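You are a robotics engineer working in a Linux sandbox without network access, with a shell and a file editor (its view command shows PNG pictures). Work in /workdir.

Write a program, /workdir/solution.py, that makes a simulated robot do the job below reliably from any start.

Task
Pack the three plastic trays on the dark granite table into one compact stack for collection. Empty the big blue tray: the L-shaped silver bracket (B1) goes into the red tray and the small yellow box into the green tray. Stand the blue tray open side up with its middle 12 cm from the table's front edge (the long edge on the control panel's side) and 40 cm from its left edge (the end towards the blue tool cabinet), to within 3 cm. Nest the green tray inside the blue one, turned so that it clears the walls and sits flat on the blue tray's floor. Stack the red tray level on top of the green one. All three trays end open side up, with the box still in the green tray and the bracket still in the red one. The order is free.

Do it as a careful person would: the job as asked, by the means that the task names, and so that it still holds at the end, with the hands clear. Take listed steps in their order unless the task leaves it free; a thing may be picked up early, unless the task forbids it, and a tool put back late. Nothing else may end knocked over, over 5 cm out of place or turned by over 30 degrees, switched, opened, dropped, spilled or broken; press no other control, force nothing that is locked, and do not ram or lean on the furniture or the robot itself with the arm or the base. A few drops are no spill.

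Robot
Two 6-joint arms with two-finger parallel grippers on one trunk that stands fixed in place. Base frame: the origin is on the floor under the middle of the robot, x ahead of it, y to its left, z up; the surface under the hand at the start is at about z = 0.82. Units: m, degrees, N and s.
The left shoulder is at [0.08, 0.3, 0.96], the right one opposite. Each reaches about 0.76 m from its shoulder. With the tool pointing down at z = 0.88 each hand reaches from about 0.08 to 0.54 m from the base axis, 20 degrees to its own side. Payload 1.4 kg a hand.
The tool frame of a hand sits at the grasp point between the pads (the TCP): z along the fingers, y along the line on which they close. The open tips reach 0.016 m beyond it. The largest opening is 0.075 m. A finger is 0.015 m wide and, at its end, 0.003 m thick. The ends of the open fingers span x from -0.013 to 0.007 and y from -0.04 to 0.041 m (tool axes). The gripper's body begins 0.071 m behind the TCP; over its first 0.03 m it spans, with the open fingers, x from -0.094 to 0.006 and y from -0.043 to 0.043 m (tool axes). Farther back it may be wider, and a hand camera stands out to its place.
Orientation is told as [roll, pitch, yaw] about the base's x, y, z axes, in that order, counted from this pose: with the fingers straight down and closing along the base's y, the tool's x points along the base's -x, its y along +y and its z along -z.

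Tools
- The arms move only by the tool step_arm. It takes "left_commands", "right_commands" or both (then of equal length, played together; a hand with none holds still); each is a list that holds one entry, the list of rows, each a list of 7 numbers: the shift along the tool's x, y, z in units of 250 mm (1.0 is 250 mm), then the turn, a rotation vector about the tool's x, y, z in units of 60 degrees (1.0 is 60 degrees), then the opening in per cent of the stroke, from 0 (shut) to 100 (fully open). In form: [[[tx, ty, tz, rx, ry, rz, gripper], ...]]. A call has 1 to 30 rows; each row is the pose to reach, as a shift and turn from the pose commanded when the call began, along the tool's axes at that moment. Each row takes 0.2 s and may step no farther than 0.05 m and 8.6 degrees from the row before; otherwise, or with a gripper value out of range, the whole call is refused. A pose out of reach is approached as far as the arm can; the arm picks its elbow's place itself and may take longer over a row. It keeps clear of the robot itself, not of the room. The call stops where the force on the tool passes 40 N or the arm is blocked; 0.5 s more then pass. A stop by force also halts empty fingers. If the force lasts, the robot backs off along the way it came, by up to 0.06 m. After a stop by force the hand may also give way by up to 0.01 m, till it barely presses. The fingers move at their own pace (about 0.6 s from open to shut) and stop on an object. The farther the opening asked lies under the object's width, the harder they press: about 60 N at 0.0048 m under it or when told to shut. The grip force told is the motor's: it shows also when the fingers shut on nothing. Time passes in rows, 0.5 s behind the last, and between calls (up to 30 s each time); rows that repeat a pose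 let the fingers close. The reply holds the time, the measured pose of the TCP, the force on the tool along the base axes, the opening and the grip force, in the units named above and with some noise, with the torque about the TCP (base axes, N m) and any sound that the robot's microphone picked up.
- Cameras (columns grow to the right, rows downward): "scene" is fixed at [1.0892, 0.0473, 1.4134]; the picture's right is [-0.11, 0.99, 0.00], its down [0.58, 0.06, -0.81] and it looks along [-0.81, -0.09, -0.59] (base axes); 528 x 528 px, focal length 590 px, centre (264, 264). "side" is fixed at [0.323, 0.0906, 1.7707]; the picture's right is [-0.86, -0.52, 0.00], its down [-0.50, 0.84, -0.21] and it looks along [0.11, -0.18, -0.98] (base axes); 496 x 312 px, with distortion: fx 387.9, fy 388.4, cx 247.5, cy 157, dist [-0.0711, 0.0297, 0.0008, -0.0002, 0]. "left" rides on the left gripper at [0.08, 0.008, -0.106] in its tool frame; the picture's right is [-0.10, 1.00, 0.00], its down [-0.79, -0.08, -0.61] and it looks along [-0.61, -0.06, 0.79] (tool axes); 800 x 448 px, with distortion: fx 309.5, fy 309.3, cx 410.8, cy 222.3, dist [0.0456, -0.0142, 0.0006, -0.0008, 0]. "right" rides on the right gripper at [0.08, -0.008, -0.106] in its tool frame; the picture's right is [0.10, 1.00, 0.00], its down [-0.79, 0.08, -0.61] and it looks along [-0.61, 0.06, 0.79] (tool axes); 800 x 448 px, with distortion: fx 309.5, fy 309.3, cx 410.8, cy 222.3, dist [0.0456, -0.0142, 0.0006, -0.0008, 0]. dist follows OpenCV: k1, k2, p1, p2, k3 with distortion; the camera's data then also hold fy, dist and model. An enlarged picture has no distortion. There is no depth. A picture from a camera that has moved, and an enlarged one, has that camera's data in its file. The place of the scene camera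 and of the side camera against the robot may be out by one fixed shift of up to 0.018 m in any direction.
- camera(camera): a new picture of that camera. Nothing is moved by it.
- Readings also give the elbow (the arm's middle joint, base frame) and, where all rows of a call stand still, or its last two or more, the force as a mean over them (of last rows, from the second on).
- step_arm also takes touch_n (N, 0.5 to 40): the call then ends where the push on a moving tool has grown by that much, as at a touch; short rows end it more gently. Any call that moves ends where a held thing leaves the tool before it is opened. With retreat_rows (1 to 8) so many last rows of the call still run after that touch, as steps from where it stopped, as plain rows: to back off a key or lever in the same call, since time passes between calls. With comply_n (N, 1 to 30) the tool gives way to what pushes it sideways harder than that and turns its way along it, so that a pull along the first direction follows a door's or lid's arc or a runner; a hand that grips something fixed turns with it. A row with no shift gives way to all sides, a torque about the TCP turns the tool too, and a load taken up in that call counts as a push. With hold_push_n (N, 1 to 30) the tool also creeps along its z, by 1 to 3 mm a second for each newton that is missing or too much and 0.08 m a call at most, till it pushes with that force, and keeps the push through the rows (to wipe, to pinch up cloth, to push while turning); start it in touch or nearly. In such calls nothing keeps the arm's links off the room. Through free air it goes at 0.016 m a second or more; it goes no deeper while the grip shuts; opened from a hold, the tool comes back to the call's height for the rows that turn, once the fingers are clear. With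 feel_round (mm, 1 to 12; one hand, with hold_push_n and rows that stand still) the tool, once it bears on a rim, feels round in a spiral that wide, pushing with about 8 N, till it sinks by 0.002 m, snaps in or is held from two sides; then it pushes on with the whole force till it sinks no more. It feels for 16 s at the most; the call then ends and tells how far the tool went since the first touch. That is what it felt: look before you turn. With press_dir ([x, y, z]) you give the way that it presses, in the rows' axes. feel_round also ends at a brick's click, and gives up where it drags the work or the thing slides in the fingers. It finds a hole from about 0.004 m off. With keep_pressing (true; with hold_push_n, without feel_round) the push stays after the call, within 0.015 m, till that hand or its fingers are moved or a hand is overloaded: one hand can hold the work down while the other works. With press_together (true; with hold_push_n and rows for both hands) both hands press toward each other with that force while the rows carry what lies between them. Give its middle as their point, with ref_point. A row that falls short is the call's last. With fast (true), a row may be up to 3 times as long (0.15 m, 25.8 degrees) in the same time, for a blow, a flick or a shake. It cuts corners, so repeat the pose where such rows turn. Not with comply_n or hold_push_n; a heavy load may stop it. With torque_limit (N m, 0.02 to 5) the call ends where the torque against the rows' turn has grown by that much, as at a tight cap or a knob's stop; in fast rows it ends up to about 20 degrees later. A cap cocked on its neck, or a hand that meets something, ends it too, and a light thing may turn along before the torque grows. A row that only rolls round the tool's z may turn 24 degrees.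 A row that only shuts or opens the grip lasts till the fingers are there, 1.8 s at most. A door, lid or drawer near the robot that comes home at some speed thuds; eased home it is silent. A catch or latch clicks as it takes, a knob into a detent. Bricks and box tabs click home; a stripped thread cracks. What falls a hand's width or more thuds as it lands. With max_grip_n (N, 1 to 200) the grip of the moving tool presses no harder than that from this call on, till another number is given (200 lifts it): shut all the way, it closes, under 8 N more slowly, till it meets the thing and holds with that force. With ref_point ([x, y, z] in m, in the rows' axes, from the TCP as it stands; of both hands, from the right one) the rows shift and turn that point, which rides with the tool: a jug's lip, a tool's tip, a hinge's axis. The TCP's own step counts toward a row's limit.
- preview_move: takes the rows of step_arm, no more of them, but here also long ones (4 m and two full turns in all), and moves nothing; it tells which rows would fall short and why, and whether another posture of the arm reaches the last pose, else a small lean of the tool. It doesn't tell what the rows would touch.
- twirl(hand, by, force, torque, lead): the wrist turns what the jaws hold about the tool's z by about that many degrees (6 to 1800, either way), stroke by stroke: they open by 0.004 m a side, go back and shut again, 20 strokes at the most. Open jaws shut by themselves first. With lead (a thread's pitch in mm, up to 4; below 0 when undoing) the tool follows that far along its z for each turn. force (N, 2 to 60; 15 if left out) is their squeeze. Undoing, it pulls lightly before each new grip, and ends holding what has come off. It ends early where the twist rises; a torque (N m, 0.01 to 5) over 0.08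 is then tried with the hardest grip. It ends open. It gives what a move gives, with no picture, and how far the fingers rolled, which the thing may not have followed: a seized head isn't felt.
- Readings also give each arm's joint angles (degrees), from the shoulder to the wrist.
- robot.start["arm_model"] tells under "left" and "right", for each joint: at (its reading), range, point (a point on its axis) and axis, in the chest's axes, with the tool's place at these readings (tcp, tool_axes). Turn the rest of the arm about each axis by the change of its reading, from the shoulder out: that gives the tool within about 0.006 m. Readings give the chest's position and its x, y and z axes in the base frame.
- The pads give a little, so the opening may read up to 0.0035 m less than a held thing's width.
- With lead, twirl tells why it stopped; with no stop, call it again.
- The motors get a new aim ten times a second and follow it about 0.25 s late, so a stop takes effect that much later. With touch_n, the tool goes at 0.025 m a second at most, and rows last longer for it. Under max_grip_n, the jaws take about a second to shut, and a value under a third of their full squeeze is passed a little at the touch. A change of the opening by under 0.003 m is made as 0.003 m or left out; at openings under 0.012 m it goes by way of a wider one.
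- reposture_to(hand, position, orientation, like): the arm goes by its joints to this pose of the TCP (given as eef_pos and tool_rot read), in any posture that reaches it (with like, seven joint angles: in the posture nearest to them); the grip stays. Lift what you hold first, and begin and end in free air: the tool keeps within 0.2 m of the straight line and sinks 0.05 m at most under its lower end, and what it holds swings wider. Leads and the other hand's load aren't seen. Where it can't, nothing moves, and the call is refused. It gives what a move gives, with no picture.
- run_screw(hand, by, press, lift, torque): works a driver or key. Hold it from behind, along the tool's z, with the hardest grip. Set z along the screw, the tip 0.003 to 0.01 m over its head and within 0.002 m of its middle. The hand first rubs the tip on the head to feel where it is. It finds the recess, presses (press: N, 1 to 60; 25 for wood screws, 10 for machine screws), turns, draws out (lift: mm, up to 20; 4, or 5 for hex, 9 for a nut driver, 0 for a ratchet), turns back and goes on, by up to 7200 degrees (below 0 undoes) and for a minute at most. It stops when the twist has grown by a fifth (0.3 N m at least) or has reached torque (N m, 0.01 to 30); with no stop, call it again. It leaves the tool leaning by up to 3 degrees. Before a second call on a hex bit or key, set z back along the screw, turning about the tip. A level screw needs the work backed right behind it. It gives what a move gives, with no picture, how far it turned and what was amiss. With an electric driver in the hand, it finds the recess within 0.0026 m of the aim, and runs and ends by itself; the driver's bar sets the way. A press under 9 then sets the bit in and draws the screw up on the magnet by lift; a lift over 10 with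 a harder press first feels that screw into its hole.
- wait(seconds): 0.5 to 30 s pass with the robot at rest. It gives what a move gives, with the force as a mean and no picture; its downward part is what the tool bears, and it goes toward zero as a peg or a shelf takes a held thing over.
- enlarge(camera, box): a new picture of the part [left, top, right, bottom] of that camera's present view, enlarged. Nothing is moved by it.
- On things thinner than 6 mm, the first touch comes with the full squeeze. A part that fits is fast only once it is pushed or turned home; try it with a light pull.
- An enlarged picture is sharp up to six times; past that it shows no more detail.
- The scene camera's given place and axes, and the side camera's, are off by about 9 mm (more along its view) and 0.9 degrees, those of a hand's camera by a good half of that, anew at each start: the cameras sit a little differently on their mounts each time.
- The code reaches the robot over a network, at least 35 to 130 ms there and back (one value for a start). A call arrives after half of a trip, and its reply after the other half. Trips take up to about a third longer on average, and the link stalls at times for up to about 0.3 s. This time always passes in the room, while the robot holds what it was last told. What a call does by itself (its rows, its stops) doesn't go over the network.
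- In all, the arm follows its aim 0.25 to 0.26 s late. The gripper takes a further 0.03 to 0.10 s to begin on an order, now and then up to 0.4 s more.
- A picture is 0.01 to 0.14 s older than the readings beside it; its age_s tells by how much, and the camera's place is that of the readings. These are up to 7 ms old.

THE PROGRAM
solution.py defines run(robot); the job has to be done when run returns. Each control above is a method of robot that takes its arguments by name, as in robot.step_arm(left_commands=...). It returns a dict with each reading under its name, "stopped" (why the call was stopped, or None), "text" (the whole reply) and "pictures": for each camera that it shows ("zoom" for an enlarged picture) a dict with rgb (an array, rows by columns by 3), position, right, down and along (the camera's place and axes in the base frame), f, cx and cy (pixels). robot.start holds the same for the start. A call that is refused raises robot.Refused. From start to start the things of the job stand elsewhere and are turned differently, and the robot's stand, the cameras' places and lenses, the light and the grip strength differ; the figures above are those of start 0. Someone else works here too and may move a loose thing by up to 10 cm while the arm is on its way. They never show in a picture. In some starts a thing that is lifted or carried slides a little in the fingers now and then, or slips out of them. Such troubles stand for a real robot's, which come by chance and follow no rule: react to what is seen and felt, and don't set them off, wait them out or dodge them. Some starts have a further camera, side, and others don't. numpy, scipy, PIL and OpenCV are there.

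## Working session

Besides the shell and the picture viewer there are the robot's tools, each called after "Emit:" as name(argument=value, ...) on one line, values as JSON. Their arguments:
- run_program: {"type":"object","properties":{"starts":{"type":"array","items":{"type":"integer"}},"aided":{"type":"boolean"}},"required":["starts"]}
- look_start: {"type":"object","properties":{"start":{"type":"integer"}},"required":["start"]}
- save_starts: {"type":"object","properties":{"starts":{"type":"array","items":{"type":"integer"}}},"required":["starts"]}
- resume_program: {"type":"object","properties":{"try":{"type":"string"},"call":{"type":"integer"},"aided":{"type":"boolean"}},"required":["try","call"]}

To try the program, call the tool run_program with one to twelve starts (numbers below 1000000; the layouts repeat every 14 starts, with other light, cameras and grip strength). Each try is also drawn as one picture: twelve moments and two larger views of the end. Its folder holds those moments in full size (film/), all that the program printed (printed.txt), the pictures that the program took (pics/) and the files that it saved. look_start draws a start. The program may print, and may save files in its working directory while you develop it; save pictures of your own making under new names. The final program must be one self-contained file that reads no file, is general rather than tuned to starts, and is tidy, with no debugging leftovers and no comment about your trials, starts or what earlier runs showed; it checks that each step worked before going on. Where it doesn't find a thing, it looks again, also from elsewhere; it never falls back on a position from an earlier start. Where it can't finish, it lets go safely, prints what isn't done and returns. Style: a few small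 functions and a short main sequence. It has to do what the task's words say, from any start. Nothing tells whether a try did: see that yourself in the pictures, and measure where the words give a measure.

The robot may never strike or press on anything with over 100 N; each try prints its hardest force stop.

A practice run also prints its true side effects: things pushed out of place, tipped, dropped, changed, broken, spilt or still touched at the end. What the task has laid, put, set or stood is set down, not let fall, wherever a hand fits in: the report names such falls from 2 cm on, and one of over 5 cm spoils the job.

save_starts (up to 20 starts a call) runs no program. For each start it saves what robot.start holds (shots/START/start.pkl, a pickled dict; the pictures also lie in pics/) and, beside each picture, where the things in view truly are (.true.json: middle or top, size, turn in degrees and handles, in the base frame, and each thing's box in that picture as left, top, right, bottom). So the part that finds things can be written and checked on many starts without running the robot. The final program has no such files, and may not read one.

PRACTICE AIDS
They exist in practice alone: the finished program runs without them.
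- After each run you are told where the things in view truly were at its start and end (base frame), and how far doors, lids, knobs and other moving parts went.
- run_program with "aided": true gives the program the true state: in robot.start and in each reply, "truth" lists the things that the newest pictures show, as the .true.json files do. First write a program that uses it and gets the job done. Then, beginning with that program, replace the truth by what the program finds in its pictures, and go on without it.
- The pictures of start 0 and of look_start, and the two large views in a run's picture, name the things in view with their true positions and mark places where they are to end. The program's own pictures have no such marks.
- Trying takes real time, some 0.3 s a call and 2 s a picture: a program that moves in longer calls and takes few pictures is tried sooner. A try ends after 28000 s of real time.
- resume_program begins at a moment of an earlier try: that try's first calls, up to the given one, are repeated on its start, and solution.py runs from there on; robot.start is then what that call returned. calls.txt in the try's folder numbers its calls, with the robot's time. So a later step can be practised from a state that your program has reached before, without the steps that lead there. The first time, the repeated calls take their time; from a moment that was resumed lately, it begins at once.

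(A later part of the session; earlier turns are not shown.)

```bash
cd /workdir && ls && wc -l src/*.py && cat build.sh && cat src/a_geometry.py
```

```text
bench.py
build.sh
col.py
e1.py
e2.py
e3.py
ed.py
err.pkl
fing.pkl
fing.py
fing2.py
fing3.py
hullset.py
jolt.py
kin.py
m.png
m_a.png
m_hand.png
m_scene.png
mc.py
mc1.txt
mc2.txt
mont.py
pics
replay.py
runs
set20.py
shots
show.py
solution.py
src
src_bak1
src_bak2
src_bak3
start0
summ.py
t1.py
t10.py
t11.py
t12.py
t13.py
t14.py
t15.py
t16.py
t17.py
t18.py
t19.py
t2.py
t20.py
t21.py
t22.py
t23.py
t24.py
t25.py
t26.py
t27.py
t28.py
t29.py
t3.py
t30.py
t4.py
t5.py
t6.py
t7.py
t8.py
t9.py
trouble.py
truth.py
x_cycle.py
x_drop.py
  118 src/a_geometry.py
  409 src/b_vision.py
  175 src/c_hand.py
  292 src/d_world.py
  308 src/e_job.py
  112 src/z_dev.py
 1414 total
#!/bin/bash
cd /workdir
cat src/[a-e]_*.py > solution.py
[ "$1" = dev ] && cat src/z_dev.py >> solution.py
python3 -c "import ast;ast.parse(open('solution.py').read())" && wc -l solution.py
"""Packs the three trays into one stack: blue at its place, green nested in it, red on top.

Lengths are in metres and angles in radians. A pose is a 4 x 4 matrix in the base frame.
The pose of a thing is that of the middle of its underside, with x along its long side.
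"""
import collections
import contextlib
import copy
import itertools

import cv2
import numpy as np
from scipy.spatial.distance import cdist
from scipy.spatial.transform import Rotation

DEG = np.pi / 180
FROM_FRONT, FROM_LEFT = 0.12, 0.40       # the blue tray's place on the table
TABLE_Z, BEVEL = 0.82, 0.004             # the table's top, and the width of the bevel round it
ATTEMPTS = 14                            # five moves if nothing goes wrong
WALL, FLOOR = 0.003, 0.004               # thickness of a tray's walls and floor
LEAST_CONTENTS = 0.0003                  # square metres that a thing in a tray covers at the least
STROKE = 0.075
LEAST_ELBOW = 22 * DEG                   # a straighter arm cannot be steered well
JOINT_SLACK = np.radians([0.2, 0.65, 0.3, 0.3, 0.25, 0.35])      # how far friction holds each joint back
TOOL_DOWN = np.diag([-1.0, 1.0, -1.0])

# One finger in the tool frame, with y counted outward from its pad.
FINGER_INNER = np.array([[5, 0, 16], [-6.4, 0, 13], [-15.4, 0, 3], [-25.3, 0, -12], [-35.5, 0, -28]]) / 1000
FINGER_OUTER = np.array([[6, 2.5, 16], [6.7, 4.1, 6], [5, 7.4, -5], [7, 12.1, -25], [6.4, 21.5, -45]]) / 1000
FINGER_ROOT = np.array([[7, 27, -66], [-60, 0, -66], [-60, 27, -66]]) / 1000
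PAD = np.array([-3, 0, 6]) / 1000
BODY = np.array(list(itertools.product((-100, 100), (-60, 60), (-70, -260)))) / 1000
PALM = np.array([[7, -75, -62], [7, 75, -62], [7, 75, -100], [7, -75, -100]]) / 1000

# The bracket's top face about its centre of mass, and its holes (x, y, radius).
BRACKET_CONTOUR = np.array([[-23, -17], [37, -17], [37, 1], [-1, 1], [-1, 29], [-23, 29]]) / 1000
BRACKET_HOLES = np.array([[-12, -8, 5], [27, -9, 3], [-12, 18, 3]]) / 1000

# How many pixels each round of a fit searches to either side of an outline.
WIDE_FIT = (50, 40, 25, 15, 8, 5, 3, 3)
CLOSE_FIT = (8, 8, 5, 3, 3)


class Unfinished(Exception):
    """The job cannot be carried on."""


class Slipped(Exception):
    """The thing is no longer in the fingers."""


# ---------------------------------------------------------------- poses

def turn(vector):
    return cv2.Rodrigues(np.asarray(vector, float))[0]


def pose_at(position, rotation=np.eye(3)):
    pose = np.eye(4)
    pose[:3, :3], pose[:3, 3] = rotation, position
    return pose


def level_pose(position, yaw=0.0):
    return pose_at(position, turn([0, 0, yaw]))


def raised(pose, height):
    return pose_at([0, 0, height]) @ pose


def with_height(pose, z):
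    return raised(pose, z - pose[2, 3])


def transform(pose, points):
    return points @ pose[:3, :3].T + pose[:3, 3]


def local(pose, points):
    return (points - pose[:3, 3]) @ pose[:3, :3]


def nudged(pose, step):
    """The pose shifted by step[:3] and turned about its own origin by step[3:]."""
    return pose_at(pose[:3, 3] + step[:3], turn(step[3:]) @ pose[:3, :3])


def difference(pose, origin):
    """The step that nudges origin onto pose."""
    rotation = Rotation.from_matrix(pose[:3, :3] @ origin[:3, :3].T)
    return np.r_[pose[:3, 3] - origin[:3, 3], rotation.as_rotvec()]


def yaw_of(pose):
    return np.arctan2(pose[1, 0], pose[0, 0])


def tilt_of(pose):
    return np.arccos(np.clip(pose[2, 2], -1, 1))


def apart(a, b):
    """Level distance between two poses."""
    return np.linalg.norm(a[:2, 3] - b[:2, 3])


def off_by(pose, goal):
    """The level miss between two poses, with a turn counted by what it does to a tray's wall."""
    step = difference(pose, goal)
    return max(np.linalg.norm(step[:2]), 0.06 * np.linalg.norm(step[3:]))


def doubt(across, height, tilt, yaw):
    """Standard deviations of a pose, from millimetres and degrees."""
    return np.r_[np.array([across, across, height]) / 1000, np.array([tilt, tilt, yaw]) * DEG]
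```

```bash
cd /workdir && cat src/b_vision.py
```

```text
# ---------------------------------------------------------------- things

class Thing:
    """Something to be moved. holds lists (x, y, tool yaw, width, cost) of the ways to pinch it."""

    def __init__(self, name, colour, size, contour, holds, is_tray=False):
        self.name, self.colour, self.size, self.is_tray = name, colour, np.array(size), is_tray
        self.holds = holds
        ring = along(contour, 0.02, True)
        self.skin = np.vstack([at_height(ring, 0.001), at_height(ring, size[2] - 0.001)])
        ring = along(contour, 0.003, True)
        self.solid = at_height(np.vstack([ring, ring - WALL * np.sign(ring) if is_tray else filling(contour)]), size[2])
        self.pose = None       # None until it is found
        self.base = None       # the tray that it is in or on
        self.flat = False      # known to rest level on its base or on the table
        self.lost = True       # not seen where it should be
        self.face = 1          # -1 while it lies upside down

    @property
    def top(self):
        return transform(self.pose, self.skin)[:, 2].max()

    def rides_on(self, other):
        return self.base is not None and (self.base is other or self.base.rides_on(other))

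    def turn_over(self):
        self.face = -self.face
        self.skin, self.solid = self.skin * [1, -1, 1], self.solid * [1, -1, 1]
        self.holds = [(x, -y, *rest) for x, y, *rest in self.holds]

    def hides(self, eye, points):
        """Which of the points a wall or the floor of this tray hides from the eye."""
        eye = local(self.pose, eye)
        rays = local(self.pose, points) - eye + 1e-9

        def crossing(inset, bottom):
            half = self.size[:2] / 2 - inset
            low, high = (np.r_[-half, bottom] - eye) / rays, (np.r_[half, self.size[2]] - eye) / rays
            return np.minimum(low, high).max(1), np.maximum(low, high).min(1)
        (enters, leaves), (enters_hollow, leaves_hollow) = crossing(0, 0), crossing(WALL, FLOOR - 0.001)
        strikes = np.where((enters_hollow <= enters) & (enters_hollow < leaves_hollow), leaves_hollow, enters)
        return (0 < enters) & (enters < leaves) & (strikes < 1)


def make_tray(colour, length, width, height):
    x, y = (length - WALL) / 2, (width - WALL) / 2
    holds = []
    for side, share in itertools.product((1, -1), (0, 0.3, -0.3, 0.55, -0.55)):
        cost = 10 * share ** 2
        holds += [(side * x, share * y, 90 * DEG, WALL, cost), (share * x, side * y, 0, WALL, cost)]
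    return Thing(colour + " tray", colour, (length, width, height), rounded(length, width, 0.008), holds, True)


def make_box():
    holds = [(0, 0, 0, 0.022, 0), (0.015, 0, 0, 0.022, 2), (-0.015, 0, 0, 0.022, 2), (0, 0, 90 * DEG, 0.06, 5)]
    return Thing("yellow box", "yellow", (0.06, 0.022, 0.016), rounded(0.059, 0.021, 0.001), holds)


def make_bracket():
    holds = [(-0.012, 0.017, 90 * DEG, 0.022, 0), (0.017, -0.008, 0, 0.018, 0),
             (-0.012, 0.006, 0, 0.046, 2), (0.007, -0.008, 90 * DEG, 0.06, 5)]
    return Thing("bracket", "silver", (0.06, 0.046, 0.015), BRACKET_CONTOUR, holds)


def rounded(length, width, radius):
    angles = (np.arange(4)[:, None] * 90 + np.linspace(0, 90, 4)) * DEG
    middles = (np.array([length, width]) / 2 - radius) * np.array([[1, 1], [-1, 1], [-1, -1], [1, -1]])
    return (middles[:, None] + radius * np.stack([np.cos(angles), np.sin(angles)], -1)).reshape(-1, 2)


def filling(contour):
    """Points within the contour."""
    polygon = contour.astype(np.float32)
    return [point for point in grid(0.04, 0.004).reshape(-1, 2) if cv2.pointPolygonTest(polygon, point, False) > 0]


def along(corners, spacing, closed=False):
    """Points on the line through the corners, at most spacing apart."""
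    ends = np.roll(corners, -1, 0) if closed else corners[1:]
    return np.vstack([np.linspace(a, b, int(np.linalg.norm(b - a) / spacing) + 1, endpoint=False)
                      for a, b in zip(corners, ends)])


def grid(half, spacing):
    ticks = np.arange(-round(half / spacing), round(half / spacing) + 1) * spacing
    return np.stack(np.meshgrid(ticks, ticks), -1)


def at_height(points, z):
    return np.concatenate([points, np.full(points.shape[:-1] + (1,), z)], -1)


def overlap(thing, pose, other, margin):
    """Whether the thing, seen from above at this pose, comes within margin of the other."""
    a = transform(pose, thing.skin + margin * np.sign(thing.skin) * [1, 1, 0])
    hulls = [cv2.convexHull(np.float32(1000 * points[:, :2])) for points in (a, transform(other.pose, other.skin))]
    return cv2.intersectConvexConvex(*hulls)[0] > 0


# ---------------------------------------------------------------- pictures

class View:
    """An undistorted picture. The camera sits at mount on a carrier whose pose may be refined."""

    def __init__(self, picture, pose, mount=np.eye(4)):
        self.pose, self.mount = pose, mount
        self.focal = np.array([picture["f"], picture.get("fy", picture["f"])])
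        self.centre = np.array([picture["cx"], picture["cy"]])
        image = np.asarray(picture["rgb"], np.float32)
        self.open = np.ones(image.shape[:2], np.float32)
        if "dist" in picture:
            lens = np.vstack([np.c_[np.diag(self.focal), self.centre], [0, 0, 1]])
            image, self.open = (cv2.undistort(part, lens, np.asarray(picture["dist"], float))
                                for part in (image, self.open))
        self.open = cv2.erode(self.open, np.ones((3, 3)), borderValue=0)
        self.image = white_balanced(cv2.GaussianBlur(image, (0, 0), 0.8))
        r, g, b = cv2.split(self.image)
        white, light = self.image.min(2), self.image.max(2) + 40
        # Each map passes 1 where a pixel has that colour.
        self.colours = {"red": (r - np.maximum(g, b)) / light / 0.25,
                        "green": np.minimum(g - r, 3 * (g - 0.8 * b)) / light / 0.16,
                        "blue": np.minimum(b - r, 3 * (b - g)) / light / 0.25,
                        "yellow": (np.minimum(r, g) - b) / light / 0.18,
                        "silver": white / np.maximum(0.7 * (light - 40), 1.3 * np.median(white) + 1)}

    @property
    def camera(self):
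        return self.pose @ self.mount

    def pixels(self, points):
        inside = local(self.camera, points)
        return inside[..., :2] / np.maximum(inside[..., 2:], 1e-3) * self.focal + self.centre

    def on_plane(self, pixels, z):
        """Where the pixels' rays meet the level plane at height z; far away if they never do."""
        rays = np.c_[(pixels - self.centre) / self.focal, np.ones(len(pixels))] @ self.camera[:3, :3].T
        eye = self.camera[:3, 3]
        return eye + rays * ((z - eye[2]) / np.minimum(rays[:, 2], -1e-3))[:, None]

    def cover(self, points):
        """Marks the convex hull of the points as blocking the view."""
        hull = cv2.convexHull(self.pixels(points).round().astype(np.int32))
        cv2.fillConvexPoly(self.open, hull, 0)
        cv2.polylines(self.open, [hull], True, 0, 7)

    def shows(self, points, trays):
        visible = sample(self.open, self.pixels(points)) > 0.99
        for tray in trays:
            visible &= ~tray.hides(self.camera[:3, 3], points)
        return visible


def white_balanced(image):
    some = image[::4, ::4].reshape(-1, 3)
    light = some.max(1)
    grey = some[(np.ptp(some, axis=1) < 0.25 * light) & (light > 50) & (light < 235)]
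    return image / np.median(grey / grey.mean(1, keepdims=True), 0) if len(grey) else image


def sample(image, pixels):
    """The image's values at the pixels; zero outside it."""
    flat = np.clip(pixels, -9, 9999).astype(np.float32).reshape(-1, 2)
    rows = np.resize(flat, (len(flat) // 256 + 1, 256, 2))
    values = cv2.remap(image, rows, None, cv2.INTER_LINEAR).reshape((-1,) + image.shape[2:])
    return values[:len(flat)].reshape(pixels.shape[:-1] + image.shape[2:])


def camera_pose(picture):
    return pose_at(picture["position"], np.c_[picture["right"], picture["down"], picture["along"]])


# ---------------------------------------------------------------- fitting outlines

Match = collections.namedtuple("Match", "score share pose")


def outline(view, thing, trays):
    """The visible points of the thing's silhouette, and its outward normals in the picture."""
    skin = transform(thing.pose, thing.skin)
    skin = skin[local(view.camera, skin)[:, 2] > 0.02]
    if len(skin) < 8:
        return np.zeros((0, 3)), np.zeros((0, 2))
    hull = cv2.convexHull(view.pixels(skin).astype(np.float32), returnPoints=False).ravel()
    points = along(skin[hull], thing.size[0] / 40, True)
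    step = view.pixels(np.roll(points, -1, 0)) - view.pixels(points)
    normals = step[:, ::-1] * [1, -1] / (np.linalg.norm(step, axis=1, keepdims=True) + 1e-9)
    points = (points + np.roll(points, -1, 0)) / 2
    keep = view.shows(points, [tray for tray in trays if tray is not thing])
    return points[keep], normals[keep]


def edges(view, thing, trays, reach):
    """The outline, and how many pixels out along each normal the thing's colour ends; NaN where it doesn't.

    Points where the colour ends only because another tray covers it are left out.
    """
    points, normals = outline(view, thing, trays)
    if not len(points):
        return points, normals, np.zeros(0)
    offsets = np.arange(-reach - 3, reach + 4)
    pixels = view.pixels(points)[:, None] + offsets[:, None] * normals[:, None]
    colour, free = sample(view.colours[thing.colour], pixels), sample(view.open, pixels) > 0.99
    ends = (colour[:, 3:-4] > 1) & (colour[:, 4:-3] <= 1) & free[:, 1:-6] & free[:, 6:-1]
    window = ends.shape[1] + 2 - ends[:, ::-1].argmax(1)[:, None] + np.arange(-2, 3)
    fall = np.take_along_axis(np.maximum(-np.diff(colour), 0), window, 1) ** 2 + 1e-9
    gaps = np.where(ends.any(1), (fall * (offsets[window] + 0.5)).sum(1) / fall.sum(1), np.nan)
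    beyond = view.on_plane(view.pixels(points) + (np.nan_to_num(gaps)[:, None] + 3) * normals, points[:, 2])
    keep = view.shows(beyond, [tray for tray in trays if tray is not thing])
    return points[keep], normals[keep], gaps[keep]


def slack(view, points):
    """By how many pixels an outline may miss at these points and still be right: a pixel and a millimetre."""
    return 1 + 0.001 * view.focal[0] / local(view.camera, points)[:, 2]


def agreement(view, thing, trays):
    """The share of the thing's visible outline that the picture bears out, and the count of such points."""
    points, _, gaps = edges(view, thing, trays, 4)
    count = np.sum(np.abs(gaps) < slack(view, points))
    return count / max(len(gaps), 1), count


def outline_equations(view, thing, trays, reach):
    """Weighted rows: the gap in pixels, and how a step of the thing or of the camera's carrier closes it."""
    points, normals, gaps = edges(view, thing, trays, reach)
    points, normals, gaps = (part[np.isfinite(gaps)] for part in (points, normals, gaps))
    inside = local(view.camera, points)
    slope = normals * view.focal / inside[:, 2:]
    slope = np.c_[slope, -(slope * inside[:, :2]).sum(1) / inside[:, 2]] @ view.camera[:3, :3].T
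    by_thing, by_view = (np.c_[slope, np.cross(points - body.pose[:3, 3], slope)] for body in (thing, view))
    scale = np.maximum(reach / 3, 0.8 * slack(view, points))
    weight = 1 / (1 + (gaps / scale) ** 2) / np.sqrt(scale) / 1.5
    rows = weight[:, None] * np.c_[gaps, by_thing, -by_view]
    # Blur makes all of an outline look a little wide or narrow, so what the gaps have in common counts less.
    total = weight @ weight + 1e-9
    rows -= (1 - (1 + total) ** -0.5) / total * np.outer(weight, weight @ rows)
    return rows[:, 0], rows[:, 1:7], rows[:, 7:]


def fit(sightings, priors, trays, reaches):
    """Moves the things and views in priors, {body: (pose, doubt)}, till the outlines match the pictures."""
    slot = {body: slice(6 * i, 6 * i + 6) for i, body in enumerate(priors)}
    for reach in reaches:
        rows = [np.diag(np.concatenate([1 / spread for _, spread in priors.values()]))]
        gaps = [difference(pose, body.pose) / spread for body, (pose, spread) in priors.items()]
        for view, thing in sightings:
            gap, by_thing, by_view = outline_equations(view, thing, trays, reach)
            rows.append(np.zeros((len(gap), 6 * len(priors))))
            gaps.append(gap)
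            for body, block in ((thing, by_thing), (view, by_view)):
                if body in slot:
                    rows[-1][:, slot[body]] = block
        step = np.linalg.lstsq(np.vstack(rows), np.concatenate(gaps), rcond=None)[0]
        for body in priors:
            body.pose = nudged(body.pose, step[slot[body]])


def follow(view, thing, trays, start, spread, reaches=WIDE_FIT, body=None):
    """Fits one body, by default the thing, from the pose start on and leaves it as it was. Returns a Match."""
    body = body or thing
    known, body.pose = body.pose, start
    fit([(view, thing)], {body: (start, spread)}, trays, reaches)
    share, count = agreement(view, thing, trays)
    pose, body.pose = body.pose, known
    return Match(share ** 3 * np.sqrt(count) if share > 0.6 and count > 25 else 0, share, pose)


def patches(view, thing, near, radius):
    """Places on the plane of the pose near, within radius of it, where the thing's colour shows."""
    mask = np.uint8((view.colours[thing.colour] > 1) & (view.open > 0.99))
    _, _, stats, middles = cv2.connectedComponentsWithStats(mask)
    areas, places = stats[1:, cv2.CC_STAT_AREA], view.on_plane(middles[1:], near[2, 3] + thing.size[2] / 2)
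    close = (np.linalg.norm(places[:, :2] - near[:2, 3], axis=1) < radius) & (areas > 40)
    return at_height(places[close][np.argsort(-areas[close])[:3], :2], near[2, 3])


def find_outline(view, thing, trays, near, radius, spread):
    """The best Match of the thing within radius of the pose near, turned any way."""
    starts = [level_pose(place, yaw_of(near) + yaw * DEG)
              for place in patches(view, thing, near, radius) for yaw in range(0, 180, 30)]
    matches = [follow(view, thing, trays, start, spread) for start in [near] + starts]
    best = max(matches, key=lambda match: match.score)
    crosswise = follow(view, thing, trays, best.pose @ level_pose([0, 0, 0], 90 * DEG), spread)
    best = max(best, crosswise, key=lambda match: match.score)
    if best.pose[:3, 0] @ near[:3, 0] < 0:
        return best._replace(pose=best.pose @ level_pose([0, 0, 0], np.pi))
    return best


# ---------------------------------------------------------------- the bracket, the fingers, the table

def bracket_pattern(face, yaw):
    """The bracket from above in millimetre pixels, bright with dark holes, and a mask round it."""
    def pixels(points):
        return np.int32(np.round((points * [1, face] @ turn([0, 0, yaw])[:2, :2].T * 1000 + 46) * 16))
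    top = cv2.fillPoly(np.zeros((93, 93), np.uint8), [pixels(BRACKET_CONTOUR)], 255, cv2.LINE_AA, 4)
    mask = np.float32(cv2.dilate(np.uint8(top > 127), cv2.getStructuringElement(cv2.MORPH_ELLIPSE, (11, 11))))
    for x, y, radius in BRACKET_HOLES:
        cv2.circle(top, pixels(np.array([x, y])), int(radius * 16000), 0, -1, cv2.LINE_AA, 4)
    return cv2.GaussianBlur(np.float32(top), (0, 0), 1.2) * mask / 255, mask


def match_bracket(view, trays, face, near, radius, yaws):
    """The best correlation of the bracket's pattern with the picture round the pose near, and its pose."""
    def total(image, kernel):
        return cv2.matchTemplate(image, kernel, cv2.TM_CCORR)
    points = transform(near, at_height(grid(radius + 0.046, 0.001), 0.015))
    seen = np.float32(view.shows(points.reshape(-1, 3), trays if radius < 0.02 else []).reshape(points.shape[:2]))
    white = seen * sample(view.image.min(2), view.pixels(points)) / 255
    best = 0, near
    for yaw in yaws:
        top, mask = bracket_pattern(face, yaw)
        count = total(seen, mask) + 1
        mean_white, mean_top = total(white, mask) / count, total(seen, top) / count
        spread_white = np.maximum(total(white ** 2, mask) / count - mean_white ** 2, 0.002)
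        spread_top = np.maximum(total(seen, top ** 2) / count - mean_top ** 2, 0.05)
        score = (total(white, top) / count - mean_white * mean_top) / np.sqrt(spread_white * spread_top)
        _, peak, _, place = cv2.minMaxLoc(score * np.minimum(count / mask.sum() / 0.75, 1))
        if peak > best[0]:
            best = peak, near @ level_pose(np.r_[np.array(place) / 1000 - radius, 0], yaw)
    return best


def find_bracket(view, bracket, trays, near, radius):
    """The bracket's pose as the picture shows it, within radius of near and by preference at near; or None."""
    fine, face = np.arange(-10, 11, 2) * DEG, bracket.face
    best, pose = match_bracket(view, trays, face, near, 0.012, fine)
    for side, least in ((face, 0), (-face, 0.8)):
        if radius and best < 0.8:
            _, rough = match_bracket(view, trays, side, near, radius, np.arange(0, 360, 12) * DEG)
            score, found = match_bracket(view, trays, side, rough, 0.012, fine)
            if score > max(best, least):
                best, pose, face = score, found, side
    if face != bracket.face:
        bracket.turn_over()
    return pose if best > 0.68 else None


def contents(view, tray, trays):
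    """The area of the tray's opening that shows something other than its own colour; NaN if it is hidden."""
    points = grid(0.1, 0.002).reshape(-1, 2)
    points = points[np.all(np.abs(points) < tray.size[:2] / 2 - 0.008, axis=1)]
    points = transform(tray.pose, at_height(points, tray.size[2]))
    seen = view.shows(points, [other for other in trays if other is not tray])
    foreign = seen & (sample(view.colours[tray.colour], view.pixels(points)) < 1)
    return foreign.sum() * 0.002 ** 2 if seen.mean() > 0.8 else np.nan


def jutting(views, item):
    """The points near an item, and higher than a rim, at which the pictures agree that it is; or None."""
    plane = item.pose[:2, 3] + grid(0.08, 0.002).reshape(-1, 2)
    points = np.vstack([at_height(plane, TABLE_Z + z) for z in np.arange(0.038, 0.062, 0.002)])
    votes = sum(view.shows(points, []) * np.where(sample(view.colours[item.colour], view.pixels(points)) > 1, 1, -2)
                for view in views)
    points = points[votes >= 3]
    if len(points) > 30:
        middle = points[np.argmin(np.linalg.norm(points - np.median(points, 0), axis=1))]
        return points[np.linalg.norm(points - middle, axis=1) < 0.04]


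def both_fingers(points, gap):
    return [(points + [0, gap / 2, 0]) * [1, side, 1] for side in (1, -1)]


def true_mount(views, gap):
    """A hand camera's mount, shifted till the fingers' outline lies on the edges in its pictures."""
    view = views[0]
    line = along(np.vstack([FINGER_INNER[::-1], FINGER_OUTER]), 0.003)
    fingers = [local(view.mount, finger) for finger in both_fingers(line, gap)]
    steps = np.vstack([np.gradient(finger[:, :2] / finger[:, 2:], axis=0) for finger in fingers])
    normals = steps[:, ::-1] * [1, -1] / np.linalg.norm(steps, axis=1, keepdims=True)
    shift = np.zeros(3)
    for spacing, blur in ((0.0013, 1.3), (0.0002, 0.5)):
        shifts = shift + spacing * np.array(list(itertools.product(range(-10, 11), repeat=3))) * [1, 1, 2]
        points = np.vstack(fingers) - shifts[:, None]
        pixels = points[..., :2] / points[..., 2:] * view.focal + view.centre
        score = 0
        for each in views:
            image = cv2.GaussianBlur(np.log(each.image.mean(2) + 20), (0, 0), blur)
            slope = sample(np.dstack(np.gradient(image)[::-1]), pixels)
            score += np.tanh(np.abs((slope * normals).sum(-1)) / 0.08).mean(1)
        shift = shifts[np.argmax(score)]
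    return view.mount @ pose_at(shift)


def table_edge(view, trays, start, span, turns):
    """The first long straight edge met on the table's plane along the x axis of the pose start.

    Returns a pose on it, with x pointing off the table, or None. span is the stretch of y looked at.
    """
    image = np.log(view.image.mean(2) + 20)
    outward, sideways = np.arange(0, 0.45, 0.001), np.arange(*span, 0.003)
    plane = at_height(np.stack(np.meshgrid(outward, sideways), -1), 0)
    scores = []
    for yaw in turns:
        points = transform(start @ level_pose([0, 0, 0], yaw), plane)
        seen = view.shows(points.reshape(-1, 3), trays).reshape(points.shape[:2])
        seen = cv2.erode(np.uint8(seen), np.ones((3, 11)))
        slope = np.gradient(cv2.blur(sample(image, view.pixels(points)), (1, 7)), axis=1)
        scores.append((seen * np.tanh(np.abs(slope) / 0.03) ** 2).sum(0) / np.maximum(seen.sum(0), 60))
    best = np.max(scores, 0)
    if best.max() < 0.45:
        return None
    first = np.argmax(best > max(0.45, 0.7 * best.max()))
    first += np.argmax(best[first:first + 8])
    return start @ level_pose([0, 0, 0], turns[np.argmax(scores, 0)[first]]) @ pose_at([outward[first], 0, 0])
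```

```bash
cd /workdir && cat src/c_hand.py src/d_world.py
```

```text
# ---------------------------------------------------------------- the hands

def heading(tool):
    """The tool's yaw: zero with the fingers closing along the base's y."""
    return np.arctan2(-tool[0, 1], tool[1, 1])


def tool_pose(position, yaw, pitch):
    """Fingers down, turned by yaw and leaning forward by pitch."""
    return pose_at(position, turn([0, 0, yaw]) @ turn([0, -pitch, 0]) @ TOOL_DOWN)


def backed(tool, distance):
    """The tool drawn back on the level, so that its camera sees what is under the fingers."""
    return pose_at(turn([0, 0, heading(tool)]) @ [-distance, 0, 0]) @ tool


def between(start, end, share, pivot):
    """A tool pose on the way: the pivot (tool frame) goes straight and the wrist never turns the long way."""
    yaws = heading(start), heading(end)
    leans = [turn([0, 0, -yaw]) @ pose[:3, :3] for yaw, pose in zip(yaws, (start, end))]
    lean = turn(share * Rotation.from_matrix(leans[1] @ leans[0].T).as_rotvec()) @ leans[0]
    rotation = turn([0, 0, yaws[0] + share * (yaws[1] - yaws[0])]) @ lean
    middle = (1 - share) * transform(start, pivot) + share * transform(end, pivot)
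    return pose_at(middle - rotation @ pivot, rotation)


def split(start, end):
    """The fewest poses that lead from start to end in steps that one row may take."""
    step = difference(end, start)
    count = int(max(np.linalg.norm(step[:3]) / 0.045, np.linalg.norm(step[3:]) / (7.5 * DEG))) + 1
    return [nudged(start, step * (i + 1) / count) for i in range(count)]


class Arm:
    """The kinematics of one arm, from the robot's own model."""

    def __init__(self, model, chest):
        turning = self.turning = np.any(model["axis"], axis=1)
        self.rest = np.radians(model["at"])[turning]
        self.limits = (np.radians(model["range"])[turning] + [4 * DEG, -4 * DEG]).T
        self.limits[0, 2] = LEAST_ELBOW
        self.axes, self.points = np.array(model["axis"])[turning], np.array(model["point"])[turning] + chest
        self.tool = pose_at(np.add(model["tcp"], chest), np.transpose(model["tool_axes"]))

    def forward(self, joints):
        """The tool's pose and its Jacobian."""
        link, axes, points = np.eye(4), [], []
        for axis, point, angle in zip(self.axes, self.points, joints - self.rest):
            axes.append(link[:3, :3] @ axis)
            points.append(transform(link, point))
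            rotation = turn(axis * angle)
            link = link @ pose_at(point - rotation @ point, rotation)
        tool = link @ self.tool
        return tool, np.c_[np.cross(axes, tool[:3, 3] - points), axes].T

    def solve(self, pose, joints):
        """The joint angles near the given ones that bring the tool nearest to the pose, and what is left over."""
        weights, best = np.array([1, 1, 1, 0.2, 0.2, 0.2]), (joints, np.inf)
        while best[1] > 0.0001:
            tool, jacobian = self.forward(joints)
            gap, jacobian = weights * difference(pose, tool), weights[:, None] * jacobian
            if np.linalg.norm(gap) > 0.97 * best[1]:
                break
            best, free = (joints, np.linalg.norm(gap)), np.ones(6, bool)
            for _ in range(2):
                step = (jacobian * free).T @ np.linalg.solve(jacobian * free @ jacobian.T + 2e-4 * np.eye(6), gap)
                free = np.clip(joints + step, *self.limits) != joints
            joints = np.clip(joints + step / max(1, 2 * np.abs(step).max()), *self.limits)
        return best

    def reaches(self, pose, spare):
        """Whether the tool gets to the pose, and spare farther out from the shoulder."""
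        outward = (pose[:3, 3] - self.points[0]) * [1, 1, 0]
        pose = pose_at(spare * outward / np.linalg.norm(outward)) @ pose
        ahead = np.cos(heading(pose) - np.arctan2(outward[1], outward[0])) > np.cos(125 * DEG)
        return ahead and self.solve(pose, self.rest)[1] < 0.001


class Hand:
    """One hand. Its true pose is its reading nudged by error, which each of its pictures renews."""

    def __init__(self, robot, side):
        self.robot, self.side, self.sign = robot, side, 1 if side == "left" else -1
        self.arm = Arm(robot.start["arm_model"][side], robot.start["chest position"])
        self.error = self.usual_error = np.zeros(6)
        self.lead = np.zeros(6)
        self.opening, self.held, self.in_hand, self.last_view = STROKE, None, None, None
        self.read(robot.start)
        self.mount = self.told_mount = np.linalg.inv(self.reading) @ camera_pose(robot.start["pictures"][side])
        self.home = tool_pose([0.36, self.sign * 0.37, 1.03], -self.sign * 35 * DEG, 15 * DEG)

    def read(self, reply):
        rotation = Rotation.from_euler("xyz", reply[self.side + "_tool_rot"], degrees=True).as_matrix()
        self.reading = pose_at(reply[self.side + "_eef_pos"], rotation @ TOOL_DOWN)
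        self.joints = np.radians(reply[self.side + "_joint angles"])[self.arm.turning]
        self.gap = reply[self.side + "_finger_gap"]

    @property
    def pose(self):
        return nudged(self.reading, self.error)

    def reaches(self, pose, spare=0.0):
        return self.arm.reaches(nudged(pose, -self.error), spare)

    def play(self, poses, **options):
        """Runs rows given as poses in the frame of the commanded pose. Says whether they ran to their end."""
        percent = float(np.clip(100 * self.opening / STROKE, 0, 100))
        steps = [difference(pose, np.eye(4)) / np.repeat([0.25, 60 * DEG], 3) for pose in poses]
        reply = self.robot.step_arm(**{self.side + "_commands": [[[*step.tolist(), percent] for step in steps]]},
                                    **options)
        self.read(reply)
        if reply["stopped"]:
            self.lead = np.zeros(6)
        return not reply["stopped"]

    def move(self, target, stride=0.02):
        """Eases to the target at about stride a row. Says whether it went unhindered.

        Each joint is told to go a little farther the way it turns, to make up for its friction.
        """
        start = self.pose
        pivot = self.in_hand[:3, 3] if self.held else np.zeros(3)
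        way = [between(start, target, share, pivot) for share in np.linspace(0, 1, 9)]
        lengths = np.array([difference(b, a) for a, b in zip(way, way[1:])]).reshape(8, 2, 3)
        count = int(8 * (np.linalg.norm(lengths, axis=2) / [stride, min(4, 300 * stride) * DEG]).max()) + 2
        shares = np.linspace(0, 1, count + 1)[1:]
        joints = self.arm.solve(self.reading, self.joints)[0]
        commands = [self.arm.forward(joints + self.lead)[0]]
        for share in np.r_[shares ** 2 * (3 - 2 * shares), 1]:
            last, joints = joints, self.arm.solve(nudged(between(start, target, share, pivot), -self.error), joints)[0]
            self.lead = np.clip(self.lead + 6 * (joints - last), -JOINT_SLACK, JOINT_SLACK)
            commands += split(commands[-1], self.arm.forward(joints + self.lead)[0])
        return all(self.play(np.linalg.inv(commands[first]) @ commands[first + 1:first + 31])
                   for first in range(0, len(commands) - 1, 30))

    def settle(self, target, within, stride=0.012):
        """Moves to the target and makes up for what the soft joints leave over."""
        for _ in range(3):
            if not self.move(target, stride):
                return False
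            if np.linalg.norm(difference(target, self.pose)[:3]) < within:
                break
        return True

    def grip(self, opening, force=200):
        self.opening = opening
        self.play([np.eye(4)] * 2, max_grip_n=force)

    def view(self, picture=None):
        """The hand camera's picture, with the parts that the gripper hides marked."""
        picture = picture or self.robot.camera(camera=self.side)["pictures"][self.side]
        self.reading = camera_pose(picture) @ np.linalg.inv(self.told_mount)
        view = View(picture, self.pose, self.mount)
        self.cover(view, PALM)
        self.last_view = view
        return view

    def cover(self, view, body):
        """Marks what the fingers and the gripper's body hide in the view."""
        tips, roots = np.vstack([FINGER_INNER[:4], FINGER_OUTER[:3]]), np.vstack([FINGER_INNER[2:], FINGER_OUTER[2:]])
        for part in both_fingers(tips, self.gap) + both_fingers(np.vstack([roots, FINGER_ROOT]), self.gap) + [body]:
            view.cover(transform(self.pose, part))

    def parts(self, opening):
        """Points on the fingers and under the camera, in the tool frame."""
        depths = np.linspace(-0.045, 0.016, 21)
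        far, thick = (np.interp(depths, line[::-1, 2], line[::-1, axis])
                      for line, axis in ((FINGER_INNER, 0), (FINGER_OUTER, 1)))
        finger = np.array([(x, y, z) for z, end, t in zip(depths, far, thick)
                           for x in np.arange(0.007, end - 0.002, -0.004) for y in (0, t)])
        camera = self.mount[:3, 3] + 0.018 * np.array(list(itertools.product((-1, 0, 1), repeat=3)))
        return np.vstack(both_fingers(finger, opening) + [camera])


# ---------------------------------------------------------------- what is where

WORKPLACE = level_pose([0.5, 0, TABLE_Z])


class World:
    """The five things, the blue tray's place and the cameras that keep track of them."""

    def __init__(self, robot):
        self.robot = robot
        self.hands = Hand(robot, "left"), Hand(robot, "right")
        self.blue = make_tray("blue", 0.19, 0.135, 0.028)
        self.green = make_tray("green", 0.125, 0.11, 0.035)
        self.red = make_tray("red", 0.125, 0.11, 0.035)
        self.box, self.bracket = make_box(), make_bracket()
        self.things = self.blue, self.green, self.red, self.box, self.bracket
        self.loads = (self.bracket, self.red), (self.box, self.green)
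        self.place = None
        self.scene_pose = camera_pose(robot.start["pictures"]["scene"])

    @property
    def known(self):
        return [thing for thing in self.things if thing.pose is not None]

    @property
    def trays(self):
        return [thing for thing in self.known if thing.is_tray]

    @property
    def missing(self):
        return [thing for thing in self.things if thing.lost]

    def shift(self, thing, pose):
        """Moves a thing and what rides on it."""
        for rider in self.known:
            if rider.rides_on(thing):
                rider.pose = pose @ np.linalg.inv(thing.pose) @ rider.pose
        thing.pose = pose

    def support(self, thing, pose):
        """The tray that would bear the thing at this pose (None for the table), and the height it gives."""
        options = [(None, TABLE_Z)]
        for tray in self.trays:
            over = np.all(np.abs(local(tray.pose, pose[:3, 3])[:2]) < tray.size[:2] / 2)
            z = tray.pose[2, 3] + (FLOOR if thing.size[0] < tray.size[0] else tray.size[2])
            if over and tray is not thing and not tray.rides_on(thing) and z < pose[2, 3] + 0.015:
                options.append((tray, z))
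        return max(options, key=lambda option: option[1])

    def seat(self, thing):
        """Notes what a thing rests on, and levels its pose if it lies flat there."""
        thing.base, z = self.support(thing, thing.pose)
        thing.flat = not thing.is_tray or (tilt_of(thing.pose) < 4 * DEG and abs(thing.pose[2, 3] - z) < 0.007)
        if thing.flat:
            self.shift(thing, level_pose([*thing.pose[:2, 3], z], yaw_of(thing.pose)))

    def buried(self, thing):
        """Whether the thing is in a tray and under another, so that too little of it shows to search for it."""
        return thing.base is not None and any(tray.base in (thing, thing.base) and tray is not thing
                                              for tray in self.trays)

    def in_sight(self, view, thing):
        return thing.pose is None or len(outline(view, thing, self.trays)[0]) > 40

    @property
    def loose(self):
        """The things that no hand carries."""
        held = [hand.held for hand in self.hands if hand.held]
        return [thing for thing in self.things if not any(thing is load or thing.rides_on(load) for load in held)]

    def search(self, view, thing, radius):
        """The thing's pose where the picture shows it within radius of where it was, or None."""
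        near = thing.pose
        if near is None:
            near = WORKPLACE if thing.is_tray else raised(self.blue.pose, FLOOR)
            radius = 0.55 if thing.is_tray else radius
        if thing is self.bracket:
            return find_bracket(view, thing, self.trays, near, radius)
        kept = follow(view, thing, self.trays, near, doubt(2, 0.5, 0.3, 2), CLOSE_FIT)
        if kept.score and (kept.share > 0.8 or not radius or not thing.lost):
            return kept.pose
        if not radius:
            moved = follow(view, thing, self.trays, near, doubt(8, 0.5, 0.3, 8))
            return moved.pose if moved.score and off_by(moved.pose, near) < 0.02 else None
        level = level_pose([*near[:2, 3], self.support(thing, near)[1]], yaw_of(near))
        lying = find_outline(view, thing, self.trays, level, radius, doubt(30, 1, 0.5, 30))
        matches = [kept._replace(score=1.3 * kept.score), lying._replace(score=1.15 * lying.score)]
        if thing.is_tray and lying.share < 0.85:
            matches.append(find_outline(view, thing, self.trays, near, radius, doubt(30, 10, 10, 30)))
        best = max(matches, key=lambda match: match.score)
        return best.pose if best.score > 3 or (best.score and best is matches[0]) else None

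    def locate(self, view, thing, radius):
        """Brings the thing's pose up to date from the picture. Says whether it was found."""
        for _ in range(2):
            pose = self.search(view, thing, radius)
            if pose is None:
                return False
            self.shift(thing, pose)
            self.seat(thing)
            thing.lost = False
            if abs(thing.pose[2, 3] - pose[2, 3]) < 0.002:
                break
        return True

    def scan(self, view, things=None):
        """Searches a picture for the things, by default all that are loose. Returns those found."""
        return [thing for thing in (self.loose if things is None else things)
                if (thing.is_tray or self.blue.pose is not None) and not self.buried(thing)
                and self.in_sight(view, thing) and self.locate(view, thing, 0.16)]

    def stands(self, view, tray):
        """Whether the picture shows the tray about where it is thought to be."""
        match = follow(view, tray, self.trays, tray.pose, doubt(8, 4, 2, 3) if tray.flat else doubt(8, 8, 8, 8))
        return match.score > 0 and off_by(match.pose, tray.pose) < (0.016 if tray in self.loose else 0.035)

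    def find_hand(self, hand, view):
        """The hand's rough pose, by the standing tray that its picture shows best."""
        trays, masked = [tray for tray in self.trays if tray in self.loose], copy.copy(view)
        masked.open = view.open.copy()
        if hand.held:
            masked.cover(transform(hand.pose @ hand.in_hand, hand.held.skin))
        matches = [follow(masked, tray, trays, hand.pose, doubt(5, 5, 2.5, 2.5), body=masked)
                   for tray in trays if tray.flat and self.in_sight(masked, tray)]
        matches = [match for match in matches if np.linalg.norm(difference(match.pose, hand.reading)[:3]) < 0.03]
        return max(matches + [Match(4, 0, hand.pose)], key=lambda match: match.score).pose

    def look(self, hand, around=None):
        """Refines the hand's pose and those of the things by its picture. Returns the things seen.

        With a pose around, the scene camera's picture of that part counts too.
        """
        view, held = hand.view(), hand.held
        expected = nudged(hand.reading, 0.7 * hand.error + 0.3 * hand.usual_error)
        view.pose = self.find_hand(hand, view)
        if held:
            self.shift(held, view.pose @ hand.in_hand)
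            if held.is_tray:
                self.shift(held, follow(view, held, self.trays, held.pose, doubt(5, 5, 5, 3)).pose)
        views = [view] if around is None else [view, self.scene_view(around)]
        before = {tray: tray.pose for tray in self.trays
                  if any(self.in_sight(each, tray) and self.stands(each, tray) for each in views)}
        priors = {tray: (tray.pose, doubt(1, 0.3, 0.1, 0.5) if tray.flat else doubt(5, 5, 4, 4)) for tray in before}
        priors[view] = expected, doubt(4, 4, 2, 2)
        fit(list(itertools.product(views, before)), priors, self.trays, WIDE_FIT[2:])
        hand.error = difference(view.pose, hand.reading)
        fitted = {tray: tray.pose for tray in self.trays if tray in before}
        for tray in fitted:
            tray.pose = before[tray]
        for tray, pose in fitted.items():
            self.shift(tray, pose)
            if tray in self.loose:
                self.seat(tray)
        if held in fitted:
            hand.in_hand = np.linalg.inv(hand.pose) @ held.pose
        elif held:
            self.shift(held, hand.pose @ hand.in_hand)
        items = [thing for thing in self.loose if not thing.is_tray and thing.pose is not None]
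        return list(fitted) + [item for item in items if self.in_sight(view, item) and self.locate(view, item, 0)]

    def scene_view(self, around=None):
        """The scene camera's picture, enlarged round a pose if one is given and in the picture."""
        box = np.zeros((2, 2), int)
        if around is not None:
            whole = View(self.robot.start["pictures"]["scene"], self.scene_pose)
            corners = whole.pixels(around[:3, 3] + at_height(grid(0.16, 0.16), 0)).reshape(-1, 2)
            box = np.clip([corners.min(0), corners.max(0)], 0, whole.open.shape[::-1]).astype(int)
        if np.diff(box, axis=0).min() > 30:
            picture = self.robot.enlarge(camera="scene", box=box.ravel().tolist())["pictures"]["zoom"]
        else:
            picture = self.robot.camera(camera="scene")["pictures"]["scene"]
        view = View(picture, self.scene_pose)
        for hand in self.hands:
            hand.cover(view, BODY)
        return view


def rise_clear(world, hand):
    """Draws the hand straight up till it is over everything."""
    clear = max([thing.top for thing in world.known] + [TABLE_Z + 0.035]) + 0.04
    for _ in range(3):
        if hand.pose[2, 3] < clear - 0.012:
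            hand.move(with_height(hand.pose, clear), 0.01)
    if hand.pose[2, 3] < clear - 0.035:
        raise Unfinished(f"the {hand.side} hand cannot rise")


def park(world, hand):
    rise_clear(world, hand)
    hand.opening = STROKE
    if np.linalg.norm(difference(hand.home, hand.pose)[:3]) > 0.03:
        hand.settle(hand.home, 0.03, 0.02)


def first_view(world, hand):
    """Parks the hand, and learns from its fingers in two pictures where its camera really sits."""
    first = hand.view(world.robot.start["pictures"][hand.side])
    park(world, hand)
    view = hand.view()
    hand.mount = view.mount = true_mount([first, view], hand.gap)
    return view


def line_up(world, scene, views):
    """Finds the trays, and fits the poses of the scene camera and of the hands to them."""
    for view, tray in itertools.product([scene] + views, world.things[:3]):
        if tray.pose is None:
            match = find_outline(view, tray, world.trays, WORKPLACE, 0.55, doubt(30, 25, 3, 30))
            tray.pose = match.pose if match.score > 4 else None
    priors = {tray: (level_pose([*tray.pose[:2, 3], TABLE_Z], yaw_of(tray.pose)), doubt(50, 0.5, 0.2, 5))
              for tray in world.trays}
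    priors.update({view: (view.pose, doubt(3, 3, 4, 4)) for view in views})
    priors[scene] = scene.pose, doubt(15, 20, 1.5, 1.5)
    fit([(scene, tray) for tray in world.trays], priors, world.trays, WIDE_FIT)
    fit(list(itertools.product([scene] + views, world.trays)), priors, world.trays, (60, 60) + WIDE_FIT + CLOSE_FIT)
    for hand, view in zip(world.hands, views):
        hand.error = hand.usual_error = difference(view.pose, hand.reading)
    world.scene_pose = scene.pose


def agreed_edge(world, views, start, span, turns):
    """The table's edge that lies beyond the trays along the x axis of start, where two views agree on it; or None."""
    start = start @ pose_at([max(local(start, tray.pose[:3, 3])[0] for tray in world.trays), 0, 0])
    edges = [table_edge(view, world.trays, start, span, np.arange(-turns, turns + 0.1, 0.25) * DEG) for view in views]
    edges = [edge for edge in edges if edge is not None]
    group = max(([other for other in edges if apart(other, edge) < 0.012] for edge in edges), key=len, default=[])
    if len(group) > 1:
        return nudged(group[0], np.mean([difference(edge, group[0]) for edge in group], 0)) @ pose_at([BEVEL, 0, 0])


def find_place(world, views):
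    """The blue tray's place, from the table's front edge and its left edge. The left hand looks till both are sure."""
    hand, middle = world.hands[0], level_pose([*world.blue.pose[:2, 3], TABLE_Z], np.pi)
    for x, y, yaw in ((0.38, 0.27, -10), (0.42, 0.20, 15), (0.34, 0.22, -50), (0.44, 0.30, -25)):
        hand.move(tool_pose([x, y, 1.02], yaw * DEG, 10 * DEG))
        if world.look(hand):
            views.append(hand.last_view)
        front = agreed_edge(world, views, middle, (-0.4, 0.4), 8)
        if front is not None:
            facing = front @ level_pose([-FROM_FRONT, 0, 0], -np.pi / 2)
            left = agreed_edge(world, views, facing, (-0.3, 0.1), 2)
            if left is not None:
                park(world, hand)
                return facing @ pose_at([local(facing, left[:3, 3])[0] - FROM_LEFT, 0, 0])
    raise Unfinished("the table's edges were not found")


def look_round(world, pose):
    """Pictures of the place at this pose, from three sides by the nearer hand and from the scene camera."""
    hand, views = world.hands[int(pose[1, 3] < 0)], []
    outward = pose[:3, 3] - hand.arm.points[0]
    for yaw in np.arctan2(outward[1], outward[0]) + hand.sign * np.array([-45, 0, 45]) * DEG:
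        if hand.move(backed(tool_pose([*pose[:2, 3], TABLE_Z + 0.14], yaw, 10 * DEG), 0.07)):
            world.look(hand)
            views.append(hand.last_view)
    park(world, hand)
    return views + [world.scene_view(pose)]


def note_contents(world, view):
    """Goes by what shows against a tray's colour, since a thing that lies askew in it has no outline to go by."""
    for item, tray in world.loads:
        if not tray.lost and not any(other.base is tray for other in world.known if other is not item):
            area = contents(view, tray, world.trays)
            if item.base is tray and area < LEAST_CONTENTS:
                item.lost = True
            elif item.lost and area > LEAST_CONTENTS:
                item.pose, item.base, item.flat, item.lost = raised(tray.pose, FLOOR), tray, True, False


def overview(world):
    """Brings all poses up to date, with the hands parked. What is missing is looked for again and from elsewhere."""
    view = world.scene_view()
    world.scan(view)
    for thing in world.missing + [world.blue]:
        world.scan(world.scene_view(thing.pose))
    note_contents(world, view)
    places = [thing.pose for thing in world.missing if thing.pose is not None]
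    for pose in places + [pose_at([0, y, 0]) @ WORKPLACE for y in (0.25, 0.01, -0.25)]:
        for view in look_round(world, pose) if world.missing else []:
            world.scan(view, world.missing)
    if world.missing:
        raise Unfinished(f"the {world.missing[0].name} was not found")


def survey(world):
    """Finds the things and the blue tray's place."""
    views = [first_view(world, hand) for hand in world.hands]
    scene = world.scene_view()
    line_up(world, scene, views)
    overview(world)
    world.place = find_place(world, [scene] + views)
```

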